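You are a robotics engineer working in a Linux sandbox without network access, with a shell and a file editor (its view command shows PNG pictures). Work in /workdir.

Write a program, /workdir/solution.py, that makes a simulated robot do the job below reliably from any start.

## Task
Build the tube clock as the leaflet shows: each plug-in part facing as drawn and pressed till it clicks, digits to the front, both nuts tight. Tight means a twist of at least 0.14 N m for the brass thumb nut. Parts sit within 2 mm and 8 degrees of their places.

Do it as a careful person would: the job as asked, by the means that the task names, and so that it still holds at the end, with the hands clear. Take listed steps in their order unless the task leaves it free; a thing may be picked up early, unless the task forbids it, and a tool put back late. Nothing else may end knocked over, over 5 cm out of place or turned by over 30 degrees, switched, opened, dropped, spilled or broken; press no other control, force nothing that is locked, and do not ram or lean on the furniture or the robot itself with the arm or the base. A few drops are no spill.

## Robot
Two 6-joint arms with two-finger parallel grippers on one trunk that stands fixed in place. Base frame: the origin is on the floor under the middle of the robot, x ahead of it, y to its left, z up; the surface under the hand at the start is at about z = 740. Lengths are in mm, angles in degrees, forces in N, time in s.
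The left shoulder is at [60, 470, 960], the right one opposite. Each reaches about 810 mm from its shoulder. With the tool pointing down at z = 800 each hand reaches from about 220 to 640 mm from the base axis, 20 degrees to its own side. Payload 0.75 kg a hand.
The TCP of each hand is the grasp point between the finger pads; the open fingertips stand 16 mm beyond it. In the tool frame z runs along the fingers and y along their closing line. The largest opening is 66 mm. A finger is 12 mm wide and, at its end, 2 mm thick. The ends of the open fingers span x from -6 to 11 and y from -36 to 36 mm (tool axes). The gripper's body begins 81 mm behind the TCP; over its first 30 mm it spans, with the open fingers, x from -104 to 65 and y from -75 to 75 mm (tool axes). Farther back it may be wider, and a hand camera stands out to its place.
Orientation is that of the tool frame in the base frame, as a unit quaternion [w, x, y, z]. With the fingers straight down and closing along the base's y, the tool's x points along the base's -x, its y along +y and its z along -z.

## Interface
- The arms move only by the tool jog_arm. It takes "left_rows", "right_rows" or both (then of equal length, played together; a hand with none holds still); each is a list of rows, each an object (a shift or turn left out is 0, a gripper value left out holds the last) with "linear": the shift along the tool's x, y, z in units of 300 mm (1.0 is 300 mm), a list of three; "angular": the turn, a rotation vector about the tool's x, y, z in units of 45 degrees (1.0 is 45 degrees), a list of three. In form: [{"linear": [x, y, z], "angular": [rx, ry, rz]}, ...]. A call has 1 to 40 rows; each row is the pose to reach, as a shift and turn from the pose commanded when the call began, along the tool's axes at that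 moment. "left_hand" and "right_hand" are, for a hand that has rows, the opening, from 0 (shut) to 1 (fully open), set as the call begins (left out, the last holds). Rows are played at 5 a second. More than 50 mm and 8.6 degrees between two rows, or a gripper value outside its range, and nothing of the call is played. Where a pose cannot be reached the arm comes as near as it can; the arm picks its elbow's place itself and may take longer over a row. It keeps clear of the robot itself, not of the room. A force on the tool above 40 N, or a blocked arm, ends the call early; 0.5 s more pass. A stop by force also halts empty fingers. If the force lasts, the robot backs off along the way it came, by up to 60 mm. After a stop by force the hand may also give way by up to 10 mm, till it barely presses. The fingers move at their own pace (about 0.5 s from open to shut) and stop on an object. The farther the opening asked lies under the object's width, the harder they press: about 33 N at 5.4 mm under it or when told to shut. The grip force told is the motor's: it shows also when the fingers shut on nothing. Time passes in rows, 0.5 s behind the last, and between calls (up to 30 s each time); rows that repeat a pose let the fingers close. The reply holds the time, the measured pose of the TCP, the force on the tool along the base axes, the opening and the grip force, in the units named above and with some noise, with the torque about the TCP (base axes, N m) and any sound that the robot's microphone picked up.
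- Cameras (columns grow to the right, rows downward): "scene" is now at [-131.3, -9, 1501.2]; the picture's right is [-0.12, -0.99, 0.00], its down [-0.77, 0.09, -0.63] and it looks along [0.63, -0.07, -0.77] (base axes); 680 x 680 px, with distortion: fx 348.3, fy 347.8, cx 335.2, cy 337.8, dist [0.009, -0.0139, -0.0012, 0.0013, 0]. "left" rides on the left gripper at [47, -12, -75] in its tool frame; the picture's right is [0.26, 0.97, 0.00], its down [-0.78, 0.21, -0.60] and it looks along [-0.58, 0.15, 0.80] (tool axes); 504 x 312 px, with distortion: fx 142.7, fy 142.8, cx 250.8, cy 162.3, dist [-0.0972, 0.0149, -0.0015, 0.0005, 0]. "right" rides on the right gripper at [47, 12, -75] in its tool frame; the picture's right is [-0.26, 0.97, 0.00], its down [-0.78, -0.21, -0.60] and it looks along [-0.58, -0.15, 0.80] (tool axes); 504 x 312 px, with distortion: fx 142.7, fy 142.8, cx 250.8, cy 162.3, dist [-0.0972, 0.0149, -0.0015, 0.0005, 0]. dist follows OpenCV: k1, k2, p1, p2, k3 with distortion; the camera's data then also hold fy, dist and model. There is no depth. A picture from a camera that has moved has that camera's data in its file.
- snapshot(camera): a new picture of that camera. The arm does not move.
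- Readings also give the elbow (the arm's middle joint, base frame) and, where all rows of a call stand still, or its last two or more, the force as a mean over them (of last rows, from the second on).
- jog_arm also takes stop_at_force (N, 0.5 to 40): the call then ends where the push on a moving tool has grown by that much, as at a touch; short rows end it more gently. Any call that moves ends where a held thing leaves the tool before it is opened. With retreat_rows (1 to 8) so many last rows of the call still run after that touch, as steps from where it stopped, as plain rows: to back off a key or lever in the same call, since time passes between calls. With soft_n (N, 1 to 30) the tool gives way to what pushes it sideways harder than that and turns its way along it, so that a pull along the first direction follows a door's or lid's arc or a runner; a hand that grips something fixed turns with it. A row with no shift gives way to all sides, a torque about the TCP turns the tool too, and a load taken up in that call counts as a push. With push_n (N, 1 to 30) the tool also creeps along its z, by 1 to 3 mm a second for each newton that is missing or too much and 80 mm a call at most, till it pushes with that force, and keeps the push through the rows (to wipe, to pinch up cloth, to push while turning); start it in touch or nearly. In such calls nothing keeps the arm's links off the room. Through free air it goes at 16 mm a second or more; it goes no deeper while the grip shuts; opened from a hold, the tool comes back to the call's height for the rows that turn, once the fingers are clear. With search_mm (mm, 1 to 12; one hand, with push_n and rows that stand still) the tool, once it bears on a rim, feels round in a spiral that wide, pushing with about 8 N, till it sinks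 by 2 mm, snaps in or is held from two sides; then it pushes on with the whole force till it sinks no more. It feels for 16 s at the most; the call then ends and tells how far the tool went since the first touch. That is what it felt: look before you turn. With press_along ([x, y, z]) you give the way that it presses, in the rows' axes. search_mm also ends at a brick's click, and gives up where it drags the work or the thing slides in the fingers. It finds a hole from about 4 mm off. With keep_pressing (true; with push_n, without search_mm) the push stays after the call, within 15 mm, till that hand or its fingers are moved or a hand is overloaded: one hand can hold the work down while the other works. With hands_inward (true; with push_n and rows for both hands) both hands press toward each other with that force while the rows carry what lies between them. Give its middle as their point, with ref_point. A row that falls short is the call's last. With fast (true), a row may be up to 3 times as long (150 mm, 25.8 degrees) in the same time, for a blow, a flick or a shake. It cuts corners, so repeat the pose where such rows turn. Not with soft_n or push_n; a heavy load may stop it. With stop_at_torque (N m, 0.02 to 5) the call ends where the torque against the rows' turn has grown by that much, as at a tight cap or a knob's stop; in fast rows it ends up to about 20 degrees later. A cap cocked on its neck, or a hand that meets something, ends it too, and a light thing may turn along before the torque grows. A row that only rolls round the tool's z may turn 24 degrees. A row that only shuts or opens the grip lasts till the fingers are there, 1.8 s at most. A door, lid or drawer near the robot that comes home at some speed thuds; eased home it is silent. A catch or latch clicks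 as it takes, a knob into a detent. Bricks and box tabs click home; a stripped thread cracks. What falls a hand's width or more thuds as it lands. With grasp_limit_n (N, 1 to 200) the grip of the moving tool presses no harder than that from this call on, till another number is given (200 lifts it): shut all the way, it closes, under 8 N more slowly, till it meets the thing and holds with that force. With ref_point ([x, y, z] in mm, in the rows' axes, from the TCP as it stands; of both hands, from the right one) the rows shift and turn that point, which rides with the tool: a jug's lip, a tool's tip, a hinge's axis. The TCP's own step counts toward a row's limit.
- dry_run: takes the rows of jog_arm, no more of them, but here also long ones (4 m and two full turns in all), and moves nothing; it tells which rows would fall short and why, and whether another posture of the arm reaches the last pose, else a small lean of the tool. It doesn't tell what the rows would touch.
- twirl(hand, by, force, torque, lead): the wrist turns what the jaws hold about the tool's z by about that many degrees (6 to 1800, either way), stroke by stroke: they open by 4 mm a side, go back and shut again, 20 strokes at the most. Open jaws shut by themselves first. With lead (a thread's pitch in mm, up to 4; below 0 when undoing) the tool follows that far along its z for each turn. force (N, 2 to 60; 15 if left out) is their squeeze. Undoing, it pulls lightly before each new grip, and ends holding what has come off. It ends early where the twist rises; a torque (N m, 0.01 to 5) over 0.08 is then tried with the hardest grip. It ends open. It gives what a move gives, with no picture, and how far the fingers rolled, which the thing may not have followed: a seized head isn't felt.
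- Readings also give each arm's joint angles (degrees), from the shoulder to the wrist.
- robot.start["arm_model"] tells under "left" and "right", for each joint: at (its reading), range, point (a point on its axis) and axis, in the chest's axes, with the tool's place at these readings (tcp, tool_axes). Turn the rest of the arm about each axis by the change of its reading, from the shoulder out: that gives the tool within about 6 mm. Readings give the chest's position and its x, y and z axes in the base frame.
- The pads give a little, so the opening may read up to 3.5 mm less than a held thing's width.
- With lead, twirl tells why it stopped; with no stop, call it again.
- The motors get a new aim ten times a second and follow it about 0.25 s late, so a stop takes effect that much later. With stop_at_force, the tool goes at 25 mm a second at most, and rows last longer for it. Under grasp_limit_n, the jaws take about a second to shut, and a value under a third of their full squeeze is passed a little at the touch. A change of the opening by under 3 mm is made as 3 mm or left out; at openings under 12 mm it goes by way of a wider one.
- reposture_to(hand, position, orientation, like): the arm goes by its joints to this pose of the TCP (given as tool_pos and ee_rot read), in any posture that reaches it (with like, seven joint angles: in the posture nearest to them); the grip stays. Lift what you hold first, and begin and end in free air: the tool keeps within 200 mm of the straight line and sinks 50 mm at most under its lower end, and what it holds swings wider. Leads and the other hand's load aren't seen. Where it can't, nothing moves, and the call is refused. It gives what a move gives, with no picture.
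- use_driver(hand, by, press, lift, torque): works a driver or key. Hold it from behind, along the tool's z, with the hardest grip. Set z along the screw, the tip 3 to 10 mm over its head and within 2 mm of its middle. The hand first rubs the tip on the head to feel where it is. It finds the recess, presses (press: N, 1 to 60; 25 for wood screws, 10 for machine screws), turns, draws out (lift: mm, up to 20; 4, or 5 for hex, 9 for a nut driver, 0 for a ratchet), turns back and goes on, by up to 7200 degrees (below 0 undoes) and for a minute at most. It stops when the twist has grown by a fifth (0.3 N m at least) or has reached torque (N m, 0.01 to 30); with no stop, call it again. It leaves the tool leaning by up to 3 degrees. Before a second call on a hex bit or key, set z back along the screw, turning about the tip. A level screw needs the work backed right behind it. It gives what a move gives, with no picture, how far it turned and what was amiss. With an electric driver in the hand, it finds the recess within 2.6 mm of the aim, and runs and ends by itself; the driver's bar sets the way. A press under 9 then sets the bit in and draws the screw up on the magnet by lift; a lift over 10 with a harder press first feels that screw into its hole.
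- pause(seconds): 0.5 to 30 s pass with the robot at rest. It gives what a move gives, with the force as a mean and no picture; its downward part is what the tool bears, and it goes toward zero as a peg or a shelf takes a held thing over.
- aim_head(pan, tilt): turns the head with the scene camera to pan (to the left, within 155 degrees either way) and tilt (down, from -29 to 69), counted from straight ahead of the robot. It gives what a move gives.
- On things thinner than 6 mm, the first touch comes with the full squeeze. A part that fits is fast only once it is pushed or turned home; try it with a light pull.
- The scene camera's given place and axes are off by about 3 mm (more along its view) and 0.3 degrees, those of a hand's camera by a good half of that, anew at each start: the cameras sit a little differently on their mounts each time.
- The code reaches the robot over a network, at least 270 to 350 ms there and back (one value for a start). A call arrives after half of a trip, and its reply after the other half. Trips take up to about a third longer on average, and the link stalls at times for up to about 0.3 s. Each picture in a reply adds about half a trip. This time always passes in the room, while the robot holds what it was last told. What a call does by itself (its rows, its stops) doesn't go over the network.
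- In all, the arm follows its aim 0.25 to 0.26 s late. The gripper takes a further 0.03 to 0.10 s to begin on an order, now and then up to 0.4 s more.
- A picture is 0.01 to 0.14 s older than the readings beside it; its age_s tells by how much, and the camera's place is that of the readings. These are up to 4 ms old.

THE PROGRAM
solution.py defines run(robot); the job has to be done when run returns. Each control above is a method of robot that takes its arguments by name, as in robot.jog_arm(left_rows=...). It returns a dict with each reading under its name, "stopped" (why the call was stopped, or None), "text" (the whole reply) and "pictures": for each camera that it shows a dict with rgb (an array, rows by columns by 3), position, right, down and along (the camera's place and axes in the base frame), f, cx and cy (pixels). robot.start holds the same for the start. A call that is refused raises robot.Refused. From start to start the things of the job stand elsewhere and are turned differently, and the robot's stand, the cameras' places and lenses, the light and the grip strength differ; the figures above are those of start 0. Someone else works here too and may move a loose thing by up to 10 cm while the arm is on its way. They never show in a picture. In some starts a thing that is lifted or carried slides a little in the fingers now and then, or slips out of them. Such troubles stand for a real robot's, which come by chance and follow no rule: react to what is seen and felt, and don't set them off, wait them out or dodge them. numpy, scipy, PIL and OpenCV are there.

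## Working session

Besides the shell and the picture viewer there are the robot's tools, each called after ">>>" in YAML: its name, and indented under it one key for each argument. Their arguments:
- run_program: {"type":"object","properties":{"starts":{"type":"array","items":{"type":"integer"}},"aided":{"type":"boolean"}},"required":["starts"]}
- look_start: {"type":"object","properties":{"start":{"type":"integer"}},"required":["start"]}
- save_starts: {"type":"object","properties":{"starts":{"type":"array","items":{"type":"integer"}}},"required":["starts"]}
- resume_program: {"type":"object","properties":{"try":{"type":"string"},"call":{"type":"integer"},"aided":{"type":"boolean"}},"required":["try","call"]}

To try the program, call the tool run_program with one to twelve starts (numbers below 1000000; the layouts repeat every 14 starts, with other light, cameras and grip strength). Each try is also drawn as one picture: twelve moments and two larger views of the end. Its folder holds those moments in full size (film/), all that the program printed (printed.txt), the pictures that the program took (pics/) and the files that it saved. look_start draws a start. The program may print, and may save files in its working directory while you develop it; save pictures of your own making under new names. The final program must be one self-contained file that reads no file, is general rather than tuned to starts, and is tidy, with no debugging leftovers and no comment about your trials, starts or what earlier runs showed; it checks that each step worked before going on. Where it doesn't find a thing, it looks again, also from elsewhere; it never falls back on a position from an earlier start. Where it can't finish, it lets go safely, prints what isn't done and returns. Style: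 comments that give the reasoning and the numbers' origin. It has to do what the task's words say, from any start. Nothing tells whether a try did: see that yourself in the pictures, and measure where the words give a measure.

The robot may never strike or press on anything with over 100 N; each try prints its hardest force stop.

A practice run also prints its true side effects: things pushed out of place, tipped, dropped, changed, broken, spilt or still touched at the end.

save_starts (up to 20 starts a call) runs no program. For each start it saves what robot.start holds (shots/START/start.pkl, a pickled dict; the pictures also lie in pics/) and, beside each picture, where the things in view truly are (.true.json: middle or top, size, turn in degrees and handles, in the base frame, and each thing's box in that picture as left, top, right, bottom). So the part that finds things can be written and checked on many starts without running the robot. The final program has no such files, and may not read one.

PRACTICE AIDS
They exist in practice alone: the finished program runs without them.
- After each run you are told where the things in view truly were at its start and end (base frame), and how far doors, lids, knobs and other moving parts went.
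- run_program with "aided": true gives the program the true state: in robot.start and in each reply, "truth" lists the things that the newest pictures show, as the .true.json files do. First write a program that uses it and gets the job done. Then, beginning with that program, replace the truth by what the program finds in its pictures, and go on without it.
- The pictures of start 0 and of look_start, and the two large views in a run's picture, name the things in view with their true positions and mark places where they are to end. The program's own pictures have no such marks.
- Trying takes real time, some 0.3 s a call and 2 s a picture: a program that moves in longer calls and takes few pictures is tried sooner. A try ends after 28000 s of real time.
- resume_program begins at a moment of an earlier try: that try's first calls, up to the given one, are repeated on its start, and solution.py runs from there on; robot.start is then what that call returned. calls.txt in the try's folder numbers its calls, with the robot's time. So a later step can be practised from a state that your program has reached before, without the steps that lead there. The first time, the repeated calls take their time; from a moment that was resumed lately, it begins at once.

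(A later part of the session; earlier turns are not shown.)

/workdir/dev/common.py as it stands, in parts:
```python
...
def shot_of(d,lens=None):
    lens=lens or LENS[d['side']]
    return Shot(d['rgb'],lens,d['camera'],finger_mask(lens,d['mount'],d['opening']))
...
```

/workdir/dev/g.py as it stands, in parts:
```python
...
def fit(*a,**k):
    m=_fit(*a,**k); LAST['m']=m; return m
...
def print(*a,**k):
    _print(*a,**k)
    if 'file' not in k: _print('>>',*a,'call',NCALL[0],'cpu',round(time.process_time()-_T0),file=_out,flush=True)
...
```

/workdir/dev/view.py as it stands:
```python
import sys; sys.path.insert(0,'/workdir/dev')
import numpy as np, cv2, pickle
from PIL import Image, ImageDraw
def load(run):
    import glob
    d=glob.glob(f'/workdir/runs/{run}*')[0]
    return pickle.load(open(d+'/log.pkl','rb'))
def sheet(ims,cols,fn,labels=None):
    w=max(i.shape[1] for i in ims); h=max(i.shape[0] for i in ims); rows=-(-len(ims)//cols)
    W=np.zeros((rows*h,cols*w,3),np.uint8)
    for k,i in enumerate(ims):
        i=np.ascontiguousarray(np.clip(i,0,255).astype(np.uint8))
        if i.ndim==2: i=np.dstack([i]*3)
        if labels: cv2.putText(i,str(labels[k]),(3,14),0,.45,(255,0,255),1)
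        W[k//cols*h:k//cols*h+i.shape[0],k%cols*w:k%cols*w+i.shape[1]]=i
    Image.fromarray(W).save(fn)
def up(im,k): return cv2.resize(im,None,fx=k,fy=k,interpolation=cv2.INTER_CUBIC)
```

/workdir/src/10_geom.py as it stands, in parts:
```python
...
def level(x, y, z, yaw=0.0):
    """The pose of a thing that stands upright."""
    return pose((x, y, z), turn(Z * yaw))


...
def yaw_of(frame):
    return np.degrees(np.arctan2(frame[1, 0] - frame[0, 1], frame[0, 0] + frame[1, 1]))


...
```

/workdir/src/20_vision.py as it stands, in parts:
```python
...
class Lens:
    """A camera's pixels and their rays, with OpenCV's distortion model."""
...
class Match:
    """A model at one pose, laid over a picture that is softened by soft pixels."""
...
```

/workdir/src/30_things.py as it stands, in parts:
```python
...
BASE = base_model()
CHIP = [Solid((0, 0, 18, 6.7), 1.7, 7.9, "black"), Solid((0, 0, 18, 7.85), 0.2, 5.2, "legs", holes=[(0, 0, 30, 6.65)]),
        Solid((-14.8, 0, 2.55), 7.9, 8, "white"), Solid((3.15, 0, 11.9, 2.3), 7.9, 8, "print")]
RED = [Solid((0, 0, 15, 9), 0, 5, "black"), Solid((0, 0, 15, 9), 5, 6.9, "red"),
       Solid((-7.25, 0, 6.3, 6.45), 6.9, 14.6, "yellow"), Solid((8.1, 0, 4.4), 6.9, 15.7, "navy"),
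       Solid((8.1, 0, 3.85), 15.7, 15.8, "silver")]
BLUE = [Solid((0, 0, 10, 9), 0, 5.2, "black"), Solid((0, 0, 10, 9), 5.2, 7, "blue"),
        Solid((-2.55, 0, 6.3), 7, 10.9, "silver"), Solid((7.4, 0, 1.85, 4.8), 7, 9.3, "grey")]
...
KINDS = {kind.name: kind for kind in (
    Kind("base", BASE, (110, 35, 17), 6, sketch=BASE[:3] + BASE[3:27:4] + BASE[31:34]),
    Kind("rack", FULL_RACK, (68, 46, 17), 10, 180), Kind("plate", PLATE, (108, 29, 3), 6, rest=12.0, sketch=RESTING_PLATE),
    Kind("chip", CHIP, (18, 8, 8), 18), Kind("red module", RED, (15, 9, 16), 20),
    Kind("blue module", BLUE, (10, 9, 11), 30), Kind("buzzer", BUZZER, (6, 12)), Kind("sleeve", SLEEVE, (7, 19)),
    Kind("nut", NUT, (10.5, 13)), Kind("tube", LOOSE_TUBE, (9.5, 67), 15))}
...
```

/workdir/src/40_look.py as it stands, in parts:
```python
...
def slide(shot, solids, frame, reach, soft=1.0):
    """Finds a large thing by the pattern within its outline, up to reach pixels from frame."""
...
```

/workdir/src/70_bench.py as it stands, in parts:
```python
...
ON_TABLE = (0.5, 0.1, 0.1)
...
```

```bash
cd /workdir; cat src/85_steps.py dev/g.py dev/common.py
```

```text
# ----------------------------------------------------------------------------
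# The job.
# ----------------------------------------------------------------------------


class Job(Handling):
    def prepare(self):
        """Calibrates the arms and brings the base to where both can work on it."""
        bench = self.bench
        self.anchor()
        first = min(self.arms, key=lambda arm: apart(bench.base, pose(arm.shoulder)))
        self.learn_arm(first, VIEWS)
        bench.amiss[:2] += bench.base[:2, 3] - self.anchors[-1][:2]
        self.survey()
        self.place_base()
        self.anchor()
        self.learn_arm(first, VIEWS[3:6])
        self.learn_arm(self.other(first), VIEWS)
        bench.amiss[:2] += bench.base[:2, 3] - self.anchors[-1][:2]
        self.survey()

    def place_base(self):
        bench = self.bench

        def in_the_way(place):
            return [thing for thing in bench.loose
                    if room_around(carry(thing.frame, thing.cloud()), [(place, (110, 35, 50))]) < 18]

        def cost(place):
            off = gap(place, level(*WORK_PLACE[:2], TABLE, WORK_PLACE[2]))
            return 0.2 * abs(off[0]) + 0.15 * abs(off[1]) + 0.2 * abs(off[5]) + 12 * len(in_the_way(place))

        x, y, yaw = WORK_PLACE
        place = min((level(x + dx, y + dy, TABLE, yaw + turned) for dx in range(0, 61, 15) for dy in range(-40, 61, 20)
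                     for turned in (0, -10, 10)), key=cost)
        for thing in in_the_way(place):
            self.shift(thing, place)
        taken = self.take(Thing(KINDS["base"], upright(bench.base, TABLE)), [(0, place)])
        if taken is None:
            raise Trouble("the base is out of reach")
        self.see_held(taken[0], taken[0].look())
        self.set_down(*taken)

    def fetch(self, name):
        """Takes up a part of this kind.  Gives the arm and the part's pose on the base."""
        bench = self.bench
        things = [thing for thing in bench.loose if thing.kind.name == name]
        if not things:
            raise Trouble(f"no {name} is in sight")
        # The near row of tubes goes first, as it hides the far one.
        thing = min(things, key=lambda thing: thing.frame[0, 3])
        for _ in range(3):
            if name == "tube":
                self.face_tube(thing)
            base = upright(bench.base, TABLE)
            taken = self.take(thing, [(self.seat_cost(name, seat), base @ seat @ level(0, 0, 0, yaw))
                                      for seat in bench.wanted(name) for yaw in (ALL_ROUND if thing.kind.round else [0])])
            if taken is not None:
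                return taken[0], inv(base) @ taken[1]
            self.shift(thing, base)
        raise Trouble(f"no grip for the {name}")

    def seat_cost(self, name, seat):
        """A tube's seat beside another tube suits few grips, so it is filled as soon as one does."""
        beside = any(thing.kind.name == "tube" and apart(thing.frame, seat) < 30 for thing in self.bench.mounted)
        return 4.0 if name == "tube" and not beside else 0.0

    def face_tube(self, tube):
        """Measures which way a tube faces, from its stripe and its digit.  Views from the front tell it best."""
        bench, shots = self.bench, []
        arm = min(self.arms, key=lambda arm: apart(tube.frame, pose(arm.shoulder)))
        arm.grip(WIDEST)
        for aside in (0, 18, -18):
            heading = yaw_of(tube.frame) + 90 + aside if shots else 0
            for turned, distance in ((turned, distance) for turned in (0, -15, 15, -30, 30) for distance in range(130, 200, 8)):
                axes = pointing(heading + turned, 30)
                sight = np.array([-0.3, -np.sign(arm.mount[1, 3]) * 0.08, 0.95]) * distance
                tool = pose(carry(tube.frame, 25 * Z) - axes @ (sight + arm.mount[:3, 3]), axes)
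                if arm.leeway(tool) > 2 and room_around(carry(tool, hand_points(WIDEST)), bench.boxes()) > 10:
                    break
            else:
                continue
            self.go(arm, tool)
            shot = arm.look()
            self.see_rack(shot)
            shot = self.only_tube(shot, tube)
            if not shots:
                tube.frame = max((fit(shot, TUBE, tube.frame @ level(0, 0, 0, yaw), (1, 1, *ON_TABLE, 8), (0.5,), rounds=2)
                                  for yaw in range(0, 360, 15)), key=lambda match: match.score).frame
            match = fit(shot, TUBE, tube.frame, (1, 1, *ON_TABLE, 15), (1, 0, 0))
            if match.score < 0.5:
                raise Trouble("a tube is not where it was")
            shots.append((yaw_of(match.frame), 1 / np.linalg.inv(match.sure)[5, 5]))
            yaws, weights = np.array(shots).T
            tube.frame = level(*match.frame[:2, 3], TABLE + 5, yaws[0] + np.average(wrap(yaws - yaws[0]), weights=weights))
        if not shots:
            raise Trouble("no view of a tube")

    def see_rack(self, shot):
        """Measures the rack in a hand's picture; its tubes go with it."""
        bench = self.bench
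        tubes = [thing for thing in bench.loose if thing.kind.name == "tube"]
        model = RACK + [solid.moved(*(inv(bench.rack) @ tube.frame)[:3, 3]) for tube in tubes for solid in TUBE_SKETCH]
        match = fit(shot, model, slide(shot, model, bench.rack, 10, 1.5)[1], (6, 6, *ON_TABLE, 3), (2, 1, 0))
        if match.score < 0.45:
            raise Trouble("the rack is not where it was")
        rack = upright(match.frame, TABLE)
        for tube in tubes:
            tube.frame = rack @ inv(bench.rack) @ tube.frame
        bench.rack = rack

    def relative(self, arm, seat):
        """How far the held part is from its seat, along the base's axes."""
        return gap(inv(self.bench.base) @ arm.tool @ arm.hold, seat)

    def line_up(self, arm, seat, height):
        """Brings the held part 3 mm above a height over its seat, seeing it and the base in the same pictures."""
        def target(above):
            return self.bench.base @ shifted(seat, Z * (height + above - seat[2, 3])) @ inv(arm.hold)

        self.go(arm, target(25))
        for above in (8, 3):
            shot = arm.look()
            self.check_hold(arm)
            self.see_held(arm, shot)
            self.see_base(arm, shot)
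            arm.move(target(above), pace=6)
        arm.settle(target(3), 0.6, 4)
        self.check_hold(arm)
        return target

    def push_home(self, arm, at, forces):
        """Presses harder and harder till the click."""
        for force in forces:
            if "snap" in self.link.heard:
                break
            arm.press(-Z * force, at)
        return "snap" in self.link.heard

    def plug_in(self, arm, seat):
        """Sets a module or a tube into its socket and presses it till it clicks."""
        kind = arm.held.kind
        self.link.heard = ""
        for attempt in range(3):
            target = self.line_up(arm, seat, PLATE_SEAT + 3 if kind.name == "tube" else RIM)
            rim = PLATE_SEAT + 3 if kind.name == "tube" else RIM
            arm.move(target(SEATED + 1 - rim), pace=3, free=False)
            if attempt or self.relative(arm, seat)[2] > 12:
                arm.play([arm.order] * 3, push_n=6, search_mm=3.5, press_along=(arm.tool[:3, :3].T @ -Z).tolist())
            if self.push_home(arm, (3, 0, 13), (8, 15, 21)):
                self.let_go(arm)
                return
            tips = carry(inv(self.bench.base) @ arm.tool, PAD)[:, 2].min()
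            if kind.name != "tube" and tips < RIM + 1.2:
                self.let_go(arm)
                self.press_on_top(arm, kind, seat)
                return
            arm.ease()
            arm.move(target(10), pace=4, free=False)
            self.check_hold(arm)
        raise Trouble(f"the {kind.name} does not click home")

    def press_on_top(self, arm, kind, seat):
        """Presses on a module that the fingers could not follow into its socket."""
        arm.grip(0)
        self.see_base(arm, arm.look())
        axes = (inv(self.bench.base) @ arm.tool)[:3, :3]
        tool = self.bench.base @ seat @ Grip((0, 0), axes, kind.size[-1], kind.size[-1] + 3, 0, 0, 0).tool
        arm.move(shifted(tool, 8 * Z), pace=10)
        arm.settle(shifted(tool, 6 * Z), 0.8, 3)
        arm.move(tool, pace=3, free=False)
        clicked = self.push_home(arm, (4, 0, 17), (8, 15, 21, 28))
        arm.ease()
        arm.move(arm.tool @ pose(-40 * Z), pace=8, free=False)
        if not clicked:
            raise Trouble(f"the {kind.name} does not click home")

    def slip_on(self, arm, seat):
        """Lets a sleeve, the plate or a nut down over the studs."""
        kind = arm.held.kind
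        rest = NUT_LOOSE if kind.name == "nut" else seat[2, 3]
        for _ in range(3):
            target = self.line_up(arm, seat, STUD)
            arm.move(target(max(rest - STUD - 1, -9)), pace=2, free=False)
            for _ in range(3 if kind.large else 2):
                if self.highest_hole(arm, seat) < max(rest + 2, STUD - 5):
                    arm.move(target(rest - STUD - 0.5), pace=4, free=False)
                    self.let_go(arm, 16)
                    return
                arm.play([arm.order] * 3, push_n=4, search_mm=4, press_along=(arm.tool[:3, :3].T @ -Z).tolist())
                self.check_hold(arm)
            arm.ease()
            arm.move(target(12), pace=4, free=False)
        raise Trouble(f"the {kind.name} does not go over its stud")

    def highest_hole(self, arm, seat):
        """How high the held part is where it meets a stud."""
        shot = arm.look()
        self.see_base(arm, shot)
        holes = [(0, 0, 0)]
        if arm.held.kind.large:
            self.see_held(arm, shot)
            holes = [(side * STUD_X, STUD_Y, 0) for side in (1, -1)]
        return carry(inv(self.bench.base) @ arm.tool @ arm.hold, holes)[:, 2].max()

    def see_mounted(self, arm, kind, seat):
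        """Measures a part on the base.  Gives the fit's score and the part's pose there."""
        shot = arm.look()
        self.see_base(arm, shot.without(shot.cover(kind.solids, self.bench.base @ seat)))
        shot = Shot(shot.image, shot.lens, inv(self.bench.base) @ shot.camera, shot.hidden)
        match = fit(shot, kind.solids, seat, (2, 2, 2, 1, 1, 0.01 if kind.round else 4), (1.5, 0.7, 0))
        return match.score, match.frame

    def mount(self, name):
        arm, seat = self.fetch(name)
        thing = arm.held
        if name in PLUGS or name == "tube":
            self.plug_in(arm, seat)
        else:
            self.slip_on(arm, seat)
        self.see_mounted(arm, thing.kind, pose((*seat[:2, 3], NUT_LOOSE)) if name == "nut" else seat)
        thing.frame = pose(seat[:3, 3])
        self.bench.mounted.append(thing)
        print(f"{name}: in place")
        if name == "nut":
            self.run_down(thing)

    def over_nut(self, nut):
        """The arm on a nut's side, and a function that gives its tool's pose round the nut at a spin of the wrist."""
        place = carry(self.bench.base, nut.frame[:3, 3])
        arm = min(self.arms, key=lambda arm: norm(place - arm.shoulder))

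        def tool(spin, foot):
            at = carry(self.bench.base, (*nut.frame[:2, 3], foot))
            return pose(at) @ Grip((0, 0), pointing(arm.outward(at) - spin), 2.0, 13, 0, 0, 0).tool
        return arm, tool

    def grip_nut(self, nut, spin, foot):
        arm, tool = self.over_nut(nut)
        if norm(gap(arm.tool, tool(spin, foot))[:3]) > 20:
            arm.grip(34)
            self.go(arm, shifted(tool(spin, foot), 22 * Z))
        else:
            arm.move(shifted(tool(spin, foot), 4 * Z))
        self.see_base(arm, arm.look())
        arm.move(tool(spin, foot), pace=4, free=False)
        arm.settle(tool(spin, foot), 0.8, 2)
        arm.grip(0)
        if abs(arm.opening - 19.5) > 2.5:
            raise Trouble("the nut is not between the fingers")
        return arm

    def twist(self, arm, by, step, **options):
        """Turns the gripped nut clockwise about its own axis, which lies 3 mm off the wrist's."""
        start, axis = arm.tool, pose((3, 0, 0))
        path = [arm.solve(shifted(start @ axis @ pose(axes=turn(Z * angle)) @ inv(axis), -Z * 0.75 * angle / 360))
                for angle in np.arange(step, by + 0.1, step)]
        return arm.follow(path, free=False, **options)

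    def run_down(self, nut):
        """Turns a nut down by strokes of the wrist till it meets the plate."""
        foot = NUT_LOOSE
        for _ in range(12):
            arm = self.grip_nut(nut, -150, foot)
            reply = self.twist(arm, 300, 7.5, stop_at_torque=0.06)
            arm.ease()
            arm.grip(34)
            foot = max(foot - 0.62, NUT_SEAT)
            if reply["stopped"]:
                break
        else:
            raise Trouble("the nut does not come down")
        arm.move(arm.tool @ pose(-40 * Z), pace=8)

    def tighten(self, nut, far_nut):
        """Tightens a nut while the other hand holds the base by the other one; the base alone turns at 0.16 N m."""
        bench = self.bench
        helper = self.over_nut(far_nut)[0]
        heading = heading_of((bench.base @ nut.frame - bench.base @ far_nut.frame)[:3, 3])
        grip = Grip((0, 0), pointing(heading, 35), 2.5, 13, 21, 14, 0)
        helper.grip(grip.opening)
        self.go(helper, pose((bench.base @ far_nut.frame)[:3, 3]) @ grip.tool @ pose(-25 * Z))
        self.see_base(helper, helper.look())
        tool = pose((bench.base @ far_nut.frame)[:3, 3]) @ grip.tool
        helper.move(tool, pace=4, free=False)
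        helper.settle(tool, 0.8, 2)
        helper.grip(0)
        helper.held, helper.width = far_nut, 21
        arm = self.over_nut(nut)[0]
        # The hand's short side, the camera's, faces the other hand halfway through the turn.
        arm = self.grip_nut(nut, wrap(arm.outward((bench.base @ nut.frame)[:3, 3]) - heading) - 40, NUT_SEAT)
        twists = []
        for _ in range(20):
            arm.play([arm.order + 5 * np.eye(6)[5]] * 4)
            twists.append(arm.torque[2])
            if np.mean(twists[-2:]) > 0.22:
                break
        self.let_go(arm, 14)
        self.let_go(helper, 14)
        if np.convolve(twists, (0.5, 0.5)).max() < 0.17:
            raise Trouble("the nut slips in the fingers")
        print(f"nut: tight at {np.convolve(twists, (0.5, 0.5)).max():.2f} N m")

    def build(self):
        self.prepare()
        for name, _ in STEPS:
            while self.bench.wanted(name):
                self.mount(name)
            if name == "nut":
                nuts = [thing for thing in self.bench.mounted if thing.kind.name == "nut"]
                self.tighten(*nuts)
                self.tighten(*nuts[::-1])
        self.survey()

# ---- dev harness
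import pickle, os, sys, types, atexit, traceback, glob, copyreg
np.set_printoptions(suppress=True,precision=1,linewidth=200)
_out=open('out.txt','w'); _T0=time.process_time()
def _f(x):
    if isinstance(x,(float,np.floating)): return round(float(x),2)
    if isinstance(x,np.ndarray): return '['+' '.join(f'{v:.1f}' for v in x.ravel())+']'
    return x
def say(*a): print(*map(_f,a),file=_out,flush=True)
SHOTS=[]; MOVES=[]; TRUTH={}; NCALL=[0]; JOB=[None]
NAMES={'base':'clock base','plate':'gold cover plate','rack':'tube rack','chip':'controller chip','red module':'red power module','blue module':'blue timer module','buzzer':'round buzzer','sleeve':'black sleeve','nut':'brass thumb nut','tube':'digit tube'}
_call=Link.call
def _logged(self,name,**kw):
    r=_call(self,name,**kw); NCALL[0]+=1
    if r.get('truth'): TRUTH['last']=r['truth']['things'] if isinstance(r['truth'],dict) else r['truth']
    if r.get('heard'): say('   HEARD',r['heard'],NCALL[0])
    extra=[l for l in r['text'].split('\n') if l.split(':')[0] not in r and 'joints allow' not in l and l.strip()]
    if name!='snapshot' and (extra or r['stopped']): say('   call',NCALL[0],str(r['stopped'])[:110],str(extra)[:200] if extra else '',*[r[k] for k in r if 'since the first' in k])
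    if name=='snapshot' and kw['camera']=='scene': SHOTS.append(dict(tag='scene',side='scene',picture=r['pictures']['scene'],rgb=r['pictures']['scene']['rgb'],call=NCALL[0],truth=TRUTH.get('last')))
    return r
Link.call=_logged
_look=Arm.look
def _look2(self):
    s=_look(self)
    SHOTS.append(dict(tag=sys._getframe(1).f_code.co_name,side=self.side,rgb=s.image.astype(np.uint8),camera=s.camera,joints=self.joints.copy(),opening=self.opening,mount=self.mount.copy(),blur=self.lens.blur,call=NCALL[0],truth=TRUTH.get('last'),held=self.held and (self.held.kind.name,self.hold.copy()),base=JOB[0].bench.base))
    return s
Arm.look=_look2
_learn=Arm.learn
def _learn2(self,short,way,travel):
    MOVES.append((self.side,NCALL[0],self.joints.copy(),short.copy(),way.copy(),travel,self.sag.copy(),self.slack.copy(),self.opening,self.held and self.held.kind.name)); _learn(self,short,way,travel)
Arm.learn=_learn2
LAST={}
_fit=fit
def fit(*a,**k):
    m=_fit(*a,**k); LAST['m']=m; return m
def vs(name,F):
    c=[t for t in TRUTH.get('last') or [] if t['name']==NAMES[name]]
    if not c: return ''
    h=KINDS[name].size[-1] if name!='base' else 49; mid=carry(F,(0,0,h/2)); t=min(c,key=lambda t:norm(mid-t['centre']))
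    d=mid-t['centre']; d[2]=mid[2]-sum(t['foot_top_z'])/2
    return f"err {_f(d)}"+('' if KINDS[name].round else f" {wrap(yaw_of(F)-t['yaw'],180 if name=='rack' else 360):.1f}")+(f" tilt {t['tilt']}" if t.get('tilt') else '')
def hook(cls,name,after=None,before=None):
    f=getattr(cls,name)
    def g(*a,**k):
        c=before(*a,**k) if before else None
        r=f(*a,**k)
        if after: after(r,c,*a,**k)
        return r
    setattr(cls,name,g)
def n_(): return f"#{len(SHOTS)-1}"
hook(Handling,'see_base',lambda r,c,j,arm,shot: VERB and say('   base',n_(),LAST['m'].score,LAST['m'].shown,'moved',gap(j.bench.base,c)[[0,1,2,5]],vs('base',j.bench.base)),lambda j,arm,shot:j.bench.base)
hook(Handling,'see_loose',lambda r,c,j,arm,t,s: say('   loose',n_(),t.kind.name,LAST['m'].score,LAST['m'].shown,'moved',gap(t.frame,c)[[0,1,5]],vs(t.kind.name,t.frame)),lambda j,arm,t,s:t.frame)
hook(Handling,'see_held',lambda r,c,j,arm,shot: say('   held',n_(),r,'moved',gap(arm.hold,c),vs(arm.held.kind.name,arm.tool@arm.hold)),lambda j,arm,shot:arm.hold)
hook(Handling,'learn_arm',lambda r,c,j,arm,v: say('learn',arm.side,len(arm.views),'blur',arm.lens.blur,'mount',arm.mount[:3,3],'off',arm.offsets,vs('base',j.bench.base)))
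hook(Handling,'survey',lambda r,c,j: say('survey',n_(),'base',vs('base',j.bench.base),'|'.join(t.kind.name[:4]+' '+(vs(t.kind.name,t.frame) or _f(t.frame[:2,3])) for t in j.bench.loose if t.kind.name!='tube'),'rack',j.bench.rack is not None and vs('rack',j.bench.rack)))
hook(Handling,'take',lambda r,c,j,t,*a,**k: r and say('  took',t.kind.name,'open',r[0].opening,'hold',r[0].hold[:3,3],'call',NCALL[0]))
hook(Job,'line_up',lambda r,c,j,arm,seat,h: say('  lined',j.relative(arm,seat)+Z.tolist().__add__([0,0,0])*np.array(seat[2,3]-h)))
hook(Job,'highest_hole',lambda r,c,j,arm,seat: say('  hole',r,j.relative(arm,seat),vs(arm.held.kind.name,arm.tool@arm.hold)))
hook(Job,'face_tube',lambda r,c,j,t: say('  face',n_(),LAST['m'].score,vs('tube',t.frame)))
hook(Job,'see_mounted',lambda r,c,j,arm,k,seat: say('  mounted',n_(),k.name,r[0],gap(r[1],seat),'true',vs(k.name,j.bench.base@seat)))
hook(Arm,'press',lambda r,c,arm,F,*a,**k: say('   press',-F[2],'F',arm.force,'moved',gap(arm.tool,c)[:3],arm.held and 'z %.1f'%((inv(JOB[0].bench.base)@arm.tool@arm.hold)[2,3])),lambda arm,*a,**k:arm.tool)
hook(Job,'twist',lambda r,c,j,arm,*a,**k: say('  twist',arm.joints[5],'open',arm.opening,'T',arm.torque[2],[(t['foot_top_z'][0],t['yaw']) for t in TRUTH.get('last') or [] if 'nut' in t['name']]))
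_plan=plan
def plan(arms,thing,*a,**k):
    r=_plan(arms,thing,*a,**k)
    say('  plan',thing.kind.name,thing.frame[:2,3],yaw_of(thing.frame),*(['none'] if r is None else [r[0].side,'lean %.0f roll %.0f'%tuple(-np.degrees(np.arcsin(r[1].tool[2,:2]))),'w',r[1].width,'to',r[2][:2,3],'leeway',r[0].leeway(thing.frame@r[1].tool),r[0].leeway(r[2]@r[1].tool)])); return r
_print=print
def print(*a,**k):
    _print(*a,**k)
    if 'file' not in k: _print('>>',*a,'call',NCALL[0],'cpu',round(time.process_time()-_T0),file=_out,flush=True)
VERB=True
def dump(): pickle.dump(SHOTS,open('log.pkl','wb')); pickle.dump(MOVES,open('moves.pkl','wb'))
class _P(pickle.Pickler):
    def persistent_id(self,o):
        if isinstance(o,Kind): return ('kind',o.name)
        if isinstance(o,Lens): return ('lens',[k for k,v in self.lenses.items() if v is o][0],o.blur)
        if o is self.robot: return ('robot',)
def save(job):
    if NCALL[0]==0: return
    with open(f'state{NCALL[0]}.pkl','wb') as f:
        p=_P(f); p.robot=job.link.robot; p.lenses={a.side:a.lens for a in job.arms}|{'scene':job.bench.lens}; p.dump(job)
    if not os.path.exists('lenses.pkl'): pickle.dump({k:v.__dict__ for k,v in p.lenses.items()},open('lenses.pkl','wb'))
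def restore(robot,run,call):
    d=glob.glob(f'/workdir/runs/{run}*/state{call}.pkl')[0]; L=pickle.load(open(os.path.dirname(d)+'/lenses.pkl','rb'))
    class U(pickle.Unpickler):
        def persistent_load(self,i):
            if i[0]=='kind': return KINDS[i[1]]
            if i[0]=='robot': return robot
            l=Lens.__new__(Lens); l.__dict__.update(L[i[1]]); l.blur=i[2]; return l
    NCALL[0]=call; return U(open(d,'rb')).load()
hook(Job,'mount',None,lambda j,name:(say('==',name,'call',NCALL[0]),save(j)))
hook(Job,'tighten',None,lambda j,*a:(say('== tighten call',NCALL[0]),save(j)))
hook(Job,'place_base',None,lambda j,*a:(say('== place_base call',NCALL[0]),save(j)))
_m=types.ModuleType('sol'); sys.modules['sol']=_m
for _k,_v in list(globals().items()):
    if isinstance(_v,type) and _v.__module__==__name__: _v.__module__='sol'; setattr(_m,_k,_v)
def run(robot):
    job=JOB[0]=restore(robot,*RESUME) if RESUME else Job(robot)
    try: main(job)
    except Exception: say(traceback.format_exc()[-900:]); _print('FAILED')
    finally: dump()
RESUME=None
def main(job): job.build()
import sys; sys.path.insert(0,'/workdir/dev')
from view import *
import glob,json,os
from scipy.spatial.transform import Rotation
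for _f in sorted(glob.glob('/workdir/src/[0-9]*.py')): exec(compile(open(_f).read(),_f,'exec'))
np.set_printoptions(suppress=True,precision=2,linewidth=200)
def q2R(q): return Rotation.from_quat([q[1],q[2],q[3],q[0]]).as_matrix()
def campose(p):
    u,_,v=np.linalg.svd(np.stack([p['right'],p['down'],p['along']],1)); return pose(p['position'],u@v)
def start(i): return pickle.load(open(f'/workdir/shots/{i}/start.pkl','rb'))
_S3=start(3); LENS={s:Lens(_S3['pictures'][s]) for s in ('left','right')}
def shot_of(d,lens=None):
    lens=lens or LENS[d['side']]
    return Shot(d['rgb'],lens,d['camera'],finger_mask(lens,d['mount'],d['opening']))
def crop(sh,p,r,size=240):
    c=sh.pixels(np.array(p,float)); k=size/(2*r*143/norm(np.array(p)-sh.camera[:3,3]))
    return cv2.warpAffine(sh.image,np.array([[k,0,size/2-k*c[0]],[0,k,size/2-k*c[1]]]),(size,size),flags=cv2.INTER_CUBIC)
```

```bash
cd /workdir; cat dev/view.py dev/show.py dev/shape.py; ls runs/026_start0; cat runs/026_start0/out.txt
```

```text
import sys; sys.path.insert(0,'/workdir/dev')
import numpy as np, cv2, pickle
from PIL import Image, ImageDraw
def load(run):
    import glob
    d=glob.glob(f'/workdir/runs/{run}*')[0]
    return pickle.load(open(d+'/log.pkl','rb'))
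def sheet(ims,cols,fn,labels=None):
    w=max(i.shape[1] for i in ims); h=max(i.shape[0] for i in ims); rows=-(-len(ims)//cols)
    W=np.zeros((rows*h,cols*w,3),np.uint8)
    for k,i in enumerate(ims):
        i=np.ascontiguousarray(np.clip(i,0,255).astype(np.uint8))
        if i.ndim==2: i=np.dstack([i]*3)
        if labels: cv2.putText(i,str(labels[k]),(3,14),0,.45,(255,0,255),1)
        W[k//cols*h:k//cols*h+i.shape[0],k%cols*w:k%cols*w+i.shape[1]]=i
    Image.fromarray(W).save(fn)
def up(im,k): return cv2.resize(im,None,fx=k,fy=k,interpolation=cv2.INTER_CUBIC)
from common import *
# usage: show.py run cols scale idx...
S=load(sys.argv[1]); cols=int(sys.argv[2]); k=float(sys.argv[3]); idx=[int(i) for i in sys.argv[4:]] or range(len(S))
ims=[]
for i in idx:
    d=S[i]; sh=shot_of(d); c=LENS[d['side']].pixels(carry(inv(d['mount']),np.array([4.,0,18])))
    w,h=(int(170/1),130); x0,y0=int(c[0]-w/2),int(c[1]-h*.55)
    ims.append(up(d['rgb'][y0:y0+h,x0:x0+w],k))
sheet(ims,cols,'/workdir/v/a.png',[f"{i} {S[i]['tag']}" for i in idx])
from common import *
def optimise(build,P,free,views,poses,iters=3,doubt=(10,10,10,5,5,5),h=.25,sig=2.0,priors=None,verbose=True):
    P=dict(P); P0=dict(P); poses=list(poses); priors=priors or list(poses); pull=np.diag(1/np.square(np.array(doubt,float)))
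    for it in range(iters):
        n=len(free); H=np.eye(n)/sig**2; g=np.array([P0[k]-P[k] for k in free])/sig**2; keep=[]; sc=[]
        Ms=[(build({**P,k:P[k]+h}),build({**P,k:P[k]-h})) for k in free]; M=build(P)
        for sh,F,pr in zip(views,poses,priors):
            m=Match(sh,M,F); used=m.weight>0; sc.append(m.score)
            def dr(M,F): return m.edges(Match(sh,M,F,window=m.window).drawn)[used].ravel()
            J=[(dr(a,F)-dr(b,F))/(2*h) for a,b in Ms]
            for k in range(6):
                st=np.zeros(6); st[k]=h*(1 if k<3 else 60/np.ptp(corners_of(M),axis=0).max())
                J.append((dr(M,nudged(F,st))-dr(M,nudged(F,-st)))/(2*st[k]))
            J=np.array(J).T; size=blur((m.error**2).sum(-1),1.)[used]/3
            w=np.repeat(1/(max(np.median(size),2)+.25*size),3)/8
            A=(J*w[:,None]).T@J; b=(J*w[:,None]).T@m.error[used].ravel()
            A[n:,n:]+=pull; b[n:]-=pull@gap(F,pr)
            Ai=np.linalg.inv(A[n:,n:]); H+=A[:n,:n]-A[:n,n:]@Ai@A[n:,:n]; g+=b[:n]-A[:n,n:]@Ai@b[n:]; keep.append((Ai,A[n:,:n],b[n:]))
        d=np.clip(np.linalg.solve(H,g),-1,1)
        for k,v in zip(free,d): P[k]+=v
        poses=[nudged(F,Ai@(b-B@d)) for F,(Ai,B,b) in zip(poses,keep)]
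        if verbose: print('score',round(np.mean(sc),3),'step',abs(d).max().round(2),flush=True)
    sd=np.sqrt(np.diag(np.linalg.inv(H)))
    print({k:round(float(P[k]),2) for k in free}); print('sd>0.1',{k:round(float(s),2) for k,s in zip(free,sd) if s>.1})
    return P,poses
calls.txt
film
film.png
lenses.pkl
log.pkl
moves.pkl
out.txt
pics
printed.txt
solution.py
state20.pkl
state69.pkl
survey #0 base err [2.1 4.0 0.0] 0.5 plat err [0.8 4.1 0.0] -0.2|slee err [-1.0 4.4 0.0]|slee err [2.0 4.1 0.0]|nut err [1.1 4.5 0.0]|nut err [1.6 3.7 0.0]|blue err [0.7 3.0 -0.5] -10.0|chip err [1.8 3.6 0.0] -5.0|buzz err [2.2 3.5 0.0]|red  err [0.0 2.4 0.0] 7.0 rack 
learn right 7 blur 0.55 mount [47.2 11.5 -75.2] off [0.1 0.1 -0.3 1.0 -1.6 0.3] err [2.6 4.0 0.0] 0.6
survey #8 base err [2.7 4.0 0.0] 0.5 plat err [1.2 4.2 0.0] -0.2|slee err [-0.5 4.5 0.0]|slee err [2.5 4.2 0.0]|nut err [1.6 4.6 0.0]|nut err [2.1 3.8 0.0]|blue err [1.2 3.1 -0.5] -10.0|chip err [2.3 3.7 -0.0] -5.0|buzz err [2.7 3.6 0.0]|red  err [0.5 2.5 0.0] 7.0 rack 
== place_base call 20
  plan base [436.7 -35.0] -151.47 right lean -0 roll -0 w 19 to [300.0 -20.0] leeway 5.94 24.0
   base #9 0.73 0.97 moved [-0.0 -0.0 -0.0 -0.0] err [2.6 4.1 -0.0] 0.5
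   loose #9 base 0.73 0.97 moved [-0.0 -0.0 -0.0] err [2.7 4.0 0.0] 0.5
   base #10 0.63 0.93 moved [-0.1 -0.1 0.2 0.0] err [2.4 4.0 0.2] 0.5
   loose #10 base 0.63 0.93 moved [-0.1 -0.1 0.0] err [2.5 3.9 0.0] 0.5
  took base open 17.0 hold [4.6 -14.0 37.5] call 32
   held #11 0.61 moved [-0.8 0.2 -0.4 -0.5 -1.6 0.3] err [2.9 4.3 0.3] 0.3 tilt 1
survey #12 base err [2.1 3.2 0.0] -0.0 plat err [1.3 4.1 0.0] -0.2|slee err [-0.5 4.5 0.0]|slee err [2.5 4.2 0.0]|nut err [1.6 4.6 0.0]|nut err [2.1 3.8 0.0]|blue err [1.2 3.1 -0.5] -10.0|chip err [2.3 3.7 0.0] -5.0|buzz err [2.7 3.6 0.0]|red  err [0.5 2.5 0.0] 7.0 rack 
learn right 10 blur 0.55 mount [47.2 11.5 -75.3] off [0.1 0.1 -0.3 1.0 -1.6 0.3] err [2.2 2.7 0.0] 0.0
learn left 7 blur 0.8 mount [48.3 -12.1 -75.1] off [1.6 -0.2 -0.4 -3.7 -0.0 1.1] err [7.5 -0.9 0.0] -0.3
survey #23 base err [7.3 -0.8 0.0] -0.0 plat err [6.7 0.0 0.0] -0.2|slee err [4.9 0.4 0.0]|slee err [7.8 0.1 0.0]|nut err [6.9 0.5 0.0]|nut err [7.5 -0.3 0.0]|blue err [6.6 -1.1 -0.5] -10.0|chip err [7.7 -0.4 0.0] -5.0|buzz err [8.1 -0.5 0.0]|red  err [5.9 -1.6 0.0] 7.0 rack 
== chip call 69
  plan chip [511.7 -191.4] 162.0 right lean 5 roll -0 w 16 to [322.3 32.2] leeway 19.34 14.73
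   loose #24 chip 0.6 1.0 moved [0.7 -1.2 4.7] err [8.4 -1.6 0.0] -0.3
.build()
                   ~~~~~~~~~^^
  File "solution.py", line 1818, in build
    self.mount(name)
    ~~~~~~~~~~^^^^^^
  File "solution.py", line 1870, in g
    r=f(*a,**k)
  File "solution.py", line 1725, in mount
    arm, seat = self.fetch(name)
                ~~~~~~~~~~^^^^^^
  File "solution.py", line 1566, in fetch
    taken = self.take(thing, [(self.seat_cost(name, seat), base @ seat @ level(0, 0, 0, yaw))
                              for seat in bench.wanted(name) for yaw in (ALL_ROUND if thing.kind.round else [0])])
  File "solution.py", line 1870, in g
    r=f(*a,**k)
  File "solution.py", line 1450, in take
    self.see_loose(arm, thing, 8)
    ~~~~~~~~~~~~~~^^^^^^^^^^^^^^^
  File "solution.py", line 1870, in g
    r=f(*a,**k)
  File "solution.py", line 1400, in see_loose
    raise Trouble(f"the {kind.name} is not where it was")
sol.Trouble: the chip is not where it was
```

```bash
cd /workdir/dev; export OMP_NUM_THREADS=1 OPENBLAS_NUM_THREADS=1; cat > q1.py <<'E'
from common import *
S=load('026')
L=pickle.load(open('/workdir/runs/026_start0/lenses.pkl','rb'))
def lens_of(side,b):
    l=Lens.__new__(Lens); l.__dict__.update(L[side]); l.blur=b; return l
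ims=[]
for i in (24,25):
    d=S[i]; sh=shot_of(d,lens_of('right',d['blur']))
    F=level(512.4,-192.6,740,166.7)
    m=fit(sh,CHIP,F,(4,4,*ON_TABLE,8),(2,1,0)); print(m.score,m.shown,m.frame[:3,3],yaw_of(m.frame))
    ims+= [up(m.image,6),up(m.drawn,6),up(128+3*m.error,6)]
sheet(ims,3,'/workdir/v/a.png')
sheet([up(S[i]['rgb'],1.5) for i in (9,10,24,25)],2,'/workdir/v/b.png')
E
python q1.py
```

```text
0.5957568883895874 1.0 [ 512.36 -192.58  738.02] 166.7726996917675
0.4959162473678589 1.0 [ 512.52 -192.53  737.91] 166.50300509665274
```

View /workdir/v/a.png

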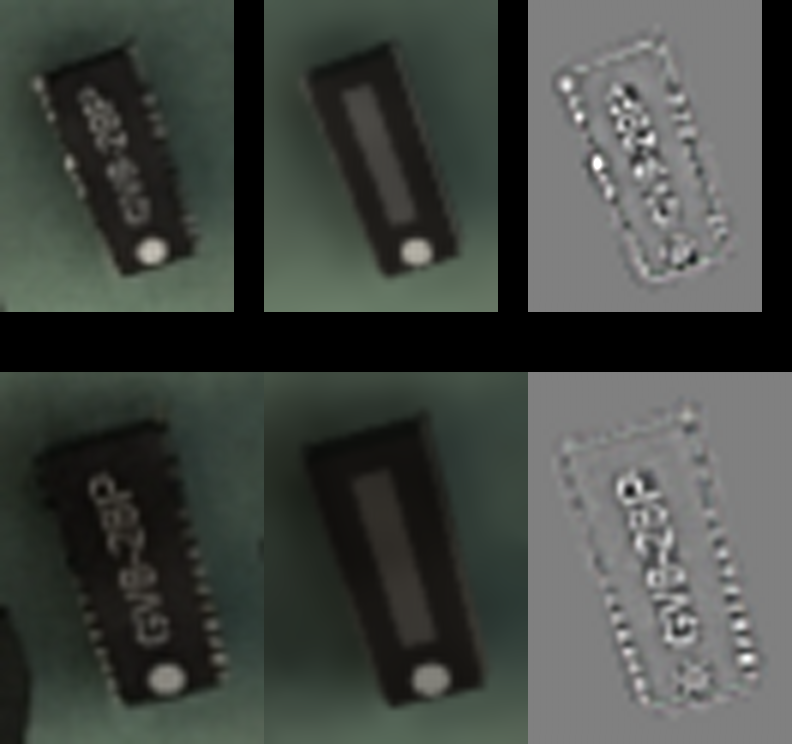

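View /workdir/v/b.png

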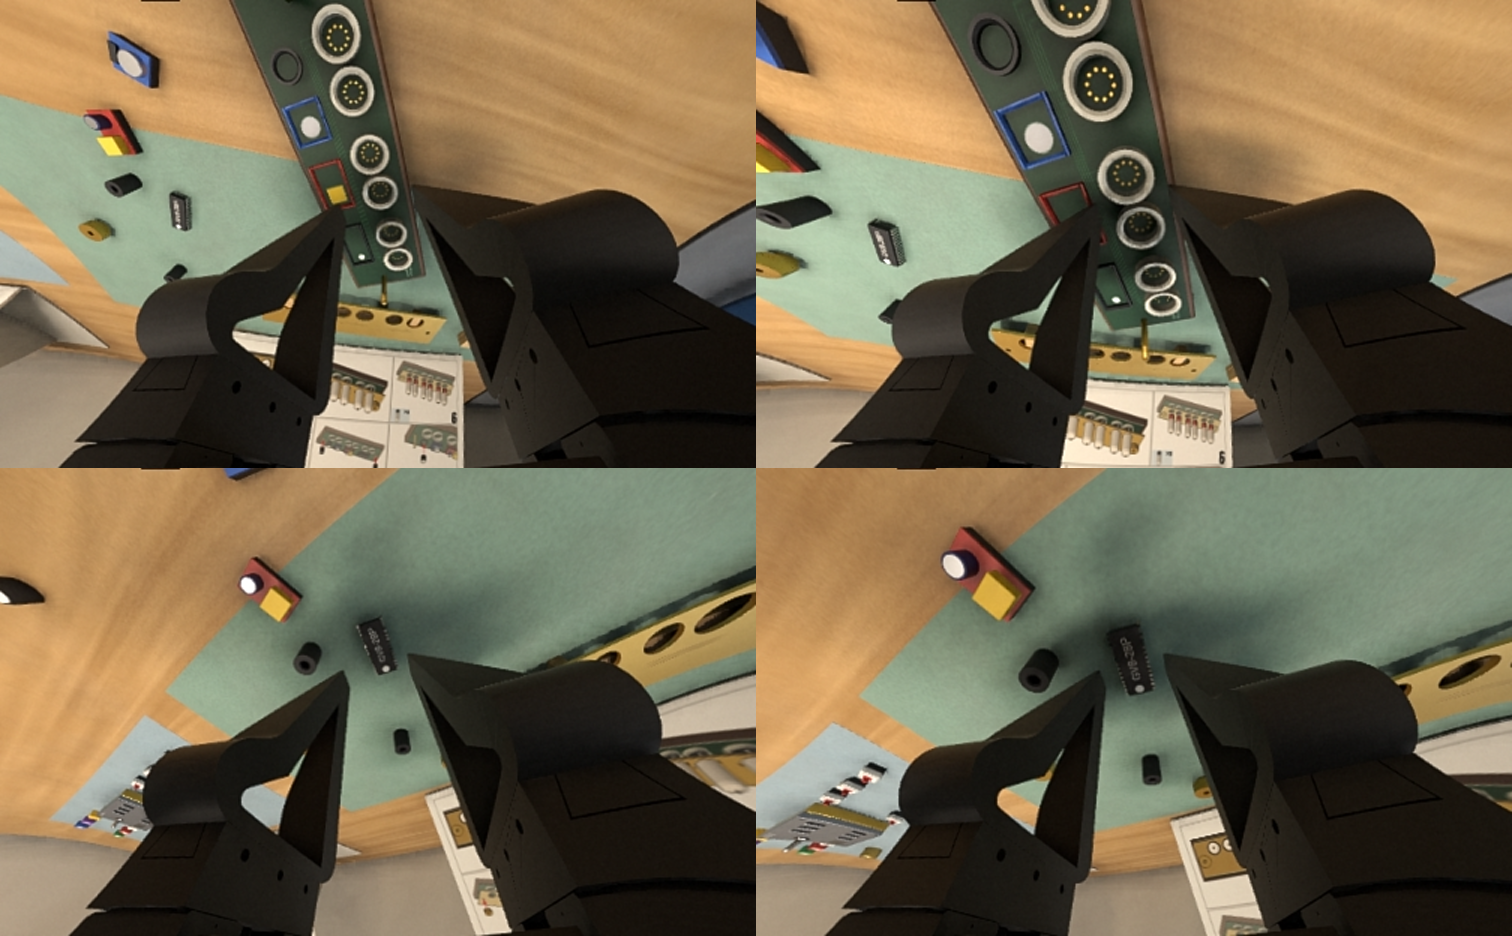

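```bash
cd /workdir/dev; export OMP_NUM_THREADS=1 OPENBLAS_NUM_THREADS=1; cat > q2.py <<'E'
from common import *
S=load('026')
L=pickle.load(open('/workdir/runs/026_start0/lenses.pkl','rb'))
def lens_of(side,b):
    l=Lens.__new__(Lens); l.__dict__.update(L[side]); l.blur=b; return l
for t in S[25]['truth']: print(t['name'],t['centre'],t.get('size'),t['yaw'],t['foot_top_z'])
def sc(sh,M,F): return np.array([Match(sh,M,F,s).score for s in (0,.7,1.2,1.8)])
for i in (24,25):
    d=S[i]; sh=shot_of(d,lens_of('right',d['blur']))
    for name,M,F in (('chip',CHIP,level(512.4,-192.6,740,166.7)),('flip',CHIP,level(512.4,-192.6,740,346.7)),('bare',CHIP,level(470,-150,740,166.7)),('asred',RED,level(512.4,-192.6,740,166.7)),('asblue',BLUE,level(512.4,-192.6,740,166.7))):
        m=fit(sh,M,F,(4,4,*ON_TABLE,8),(2,1,0)); print(i,name,sc(sh,M,m.frame),m.frame[:3,3])
    for t in d['truth']:
        k={'black sleeve':'sleeve','red power module':'red module'}.get(t['name'])
        if k:
            for kk in (k,'buzzer','nut'):
                M=KINDS[kk].solids; m=fit(sh,M,level(t['centre'][0]+8,t['centre'][1]-1.5,740,t['yaw']),(4,4,*ON_TABLE,8),(2,1,0)); print(i,k,'as',kk,round(m.shown,2),sc(sh,M,m.frame) if m.shown else 0,m.frame[:3,3])
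for i in (1,2,3,4,9,10,17,18):
    d=S[i]; sh=shot_of(d,lens_of(d['side'],d['blur']))
    m=fit(sh,BASE,slide(sh,BASE,d['base'],30,1.5)[1],(10,10,10,5,5,5),(3,1.5,.7,0)); print(i,d['side'],sc(sh,BASE,m.frame),m.frame[:3,3])
    r=[]
    for sh.lens.blur in (.35,.45,.55,.65,.8,1.): 
        mm=Match(sh,BASE,m.frame); r.append(((mm.image-mm.drawn)**2*mm.weight[...,None]).sum()/mm.weight.sum())
    print('    ',np.round(r))
E
python q2.py
```

```text
clock base [298.0, -22.0, 764.0] [220.0, 70.0, 49.0] -90.0 [740.0, 789.0]
gold cover plate [605.0, -13.0, 753.0] [216.0, 58.0, 3.0] -89.0 [752.0, 755.0]
black sleeve [588.0, -219.0, 749.0] [14.0, 14.0, 19.0] 28.0 [740.0, 759.0]
black sleeve [484.0, -231.0, 749.0] [14.0, 14.0, 19.0] 68.0 [740.0, 759.0]
controller chip [504.0, -191.0, 744.0] [36.0, 16.0, 8.0] 167.0 [740.0, 748.0]
red power module [443.0, -223.0, 748.0] [30.0, 18.0, 16.0] -167.0 [740.0, 756.0]
blue timer module [395.0, -189.0, 746.0] [20.0, 18.0, 12.0] -110.0 [740.0, 752.0]
round buzzer [355.0, -350.0, 746.0] [12.0, 12.0, 12.0] 79.0 [740.0, 752.0]
brass thumb nut [548.0, -293.0, 746.0] [21.0, 21.0, 13.0] -114.0 [740.0, 753.0]
brass thumb nut [641.0, -191.0, 746.0] [21.0, 21.0, 13.0] -85.0 [740.0, 753.0]
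digit tube [571.0, 261.0, 778.0] [19.0, 19.0, 67.0] -89.0 [745.0, 812.0]
digit tube [565.0, 216.0, 778.0] [19.0, 19.0, 67.0] -111.0 [745.0, 812.0]
digit tube [559.0, 170.0, 778.0] [19.0, 19.0, 67.0] -72.0 [745.0, 812.0]
digit tube [622.0, 255.0, 778.0] [19.0, 19.0, 67.0] -102.0 [745.0, 812.0]
digit tube [616.0, 209.0, 778.0] [19.0, 19.0, 67.0] -85.0 [745.0, 812.0]
digit tube [610.0, 163.0, 778.0] [19.0, 19.0, 67.0] -125.0 [745.0, 812.0]
24 chip [0.61 0.85 0.91 0.92] [ 512.36 -192.58  738.02]
24 flip [0.3  0.43 0.49 0.57] [ 512.39 -192.37  739.13]
24 bare [-2.03 -1.41 -2.72 -3.89] [ 470.21 -150.29  739.94]
24 asred [ 0.01 -0.01  0.13  0.45] [ 512.26 -192.56  739.73]
24 asblue [0.28 0.29 0.28 0.47] [ 513.42 -193.54  740.03]
24 sleeve as sleeve 1.0 [0.91 0.97 0.99 0.99] [ 596.6  -221.53  738.45]
24 sleeve as buzzer 1.0 [0.73 0.83 0.86 0.86] [ 593.41 -220.    740.84]
24 sleeve as nut 1.0 [0.19 0.37 0.63 0.82] [ 599.13 -221.47  739.95]
24 sleeve as sleeve 1.0 [0.91 0.97 0.99 0.99] [ 491.27 -233.61  738.31]
24 sleeve as buzzer 1.0 [0.48 0.64 0.79 0.82] [ 489.89 -231.6   740.59]
24 sleeve as nut 1.0 [0.19 0.24 0.45 0.69] [ 494.63 -234.46  739.27]
24 red module as red module 1.0 [0.87 0.95 0.97 0.98] [ 449.52 -224.9   739.24]
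24 red module as buzzer 1.0 [0.12 0.26 0.45 0.59] [ 454.93 -223.04  739.98]
24 red module as nut 1.0 [0.12 0.35 0.49 0.53] [ 452.78 -222.9   738.18]
25 chip [0.49 0.82 0.91 0.91] [ 512.52 -192.53  737.91]
25 flip [0.25 0.41 0.49 0.6 ] [ 512.36 -192.38  738.65]
25 bare [-1.37 -2.34 -2.29 -1.55] [ 469.72 -149.96  740.17]
25 asred [0.08 0.12 0.2  0.42] [ 509.   -193.4   740.99]
25 asblue [0.21 0.41 0.41 0.45] [ 512.63 -194.39  740.35]
25 sleeve as sleeve 1.0 [0.91 0.98 0.99 0.99] [ 596.83 -221.51  738.68]
25 sleeve as buzzer 1.0 [0.69 0.83 0.87 0.84] [ 591.81 -219.26  741.85]
25 sleeve as nut 1.0 [0.36 0.51 0.61 0.74] [ 598.61 -219.14  740.45]
25 sleeve as sleeve 1.0 [0.91 0.97 0.98 0.98] [ 491.   -233.33  738.8 ]
25 sleeve as buzzer 1.0 [0.5  0.66 0.79 0.84] [ 489.33 -230.6   742.21]
25 sleeve as nut 0.98 [0.22 0.4  0.56 0.71] [ 494.15 -234.    740.59]
25 red module as red module 1.0 [0.81 0.93 0.95 0.96] [ 449.19 -224.42  739.91]
25 red module as buzzer 1.0 [0.03 0.08 0.19 0.44] [ 452.85 -223.5   740.31]
25 red module as nut 1.0 [0.17 0.35 0.5  0.57] [ 451.5  -223.47  737.03]
1 right [0.81 0.9  0.94 0.95] [433.75 -48.99 739.29]
     [452. 437. 426. 452. 541. 716.]
2 right [0.79 0.89 0.92 0.93] [436.21 -34.73 740.71]
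     [334. 338. 347. 378. 454. 585.]
3 right [0.86 0.93 0.94 0.94] [437.06 -34.04 741.14]
     [198. 186. 183. 201. 254. 349.]
4 right [0.82 0.92 0.94 0.93] [437.33 -35.09 740.62]
     [239. 232. 240. 273. 348. 472.]
9 right [0.73 0.88 0.92 0.93] [436.66 -35.01 739.97]
     [369. 376. 391. 426. 499. 618.]
10 right [0.63 0.79 0.87 0.9 ] [436.51 -35.07 740.2 ]
     [434. 475. 507. 547. 619. 724.]
17 left [0.89 0.92 0.93 0.94] [300.11 -20.88 738.51]
     [468. 412. 340. 293. 261. 260.]
18 left [0.87 0.91 0.93 0.94] [304.66 -21.46 739.53]
     [380. 348. 299. 267. 247. 247.]
```

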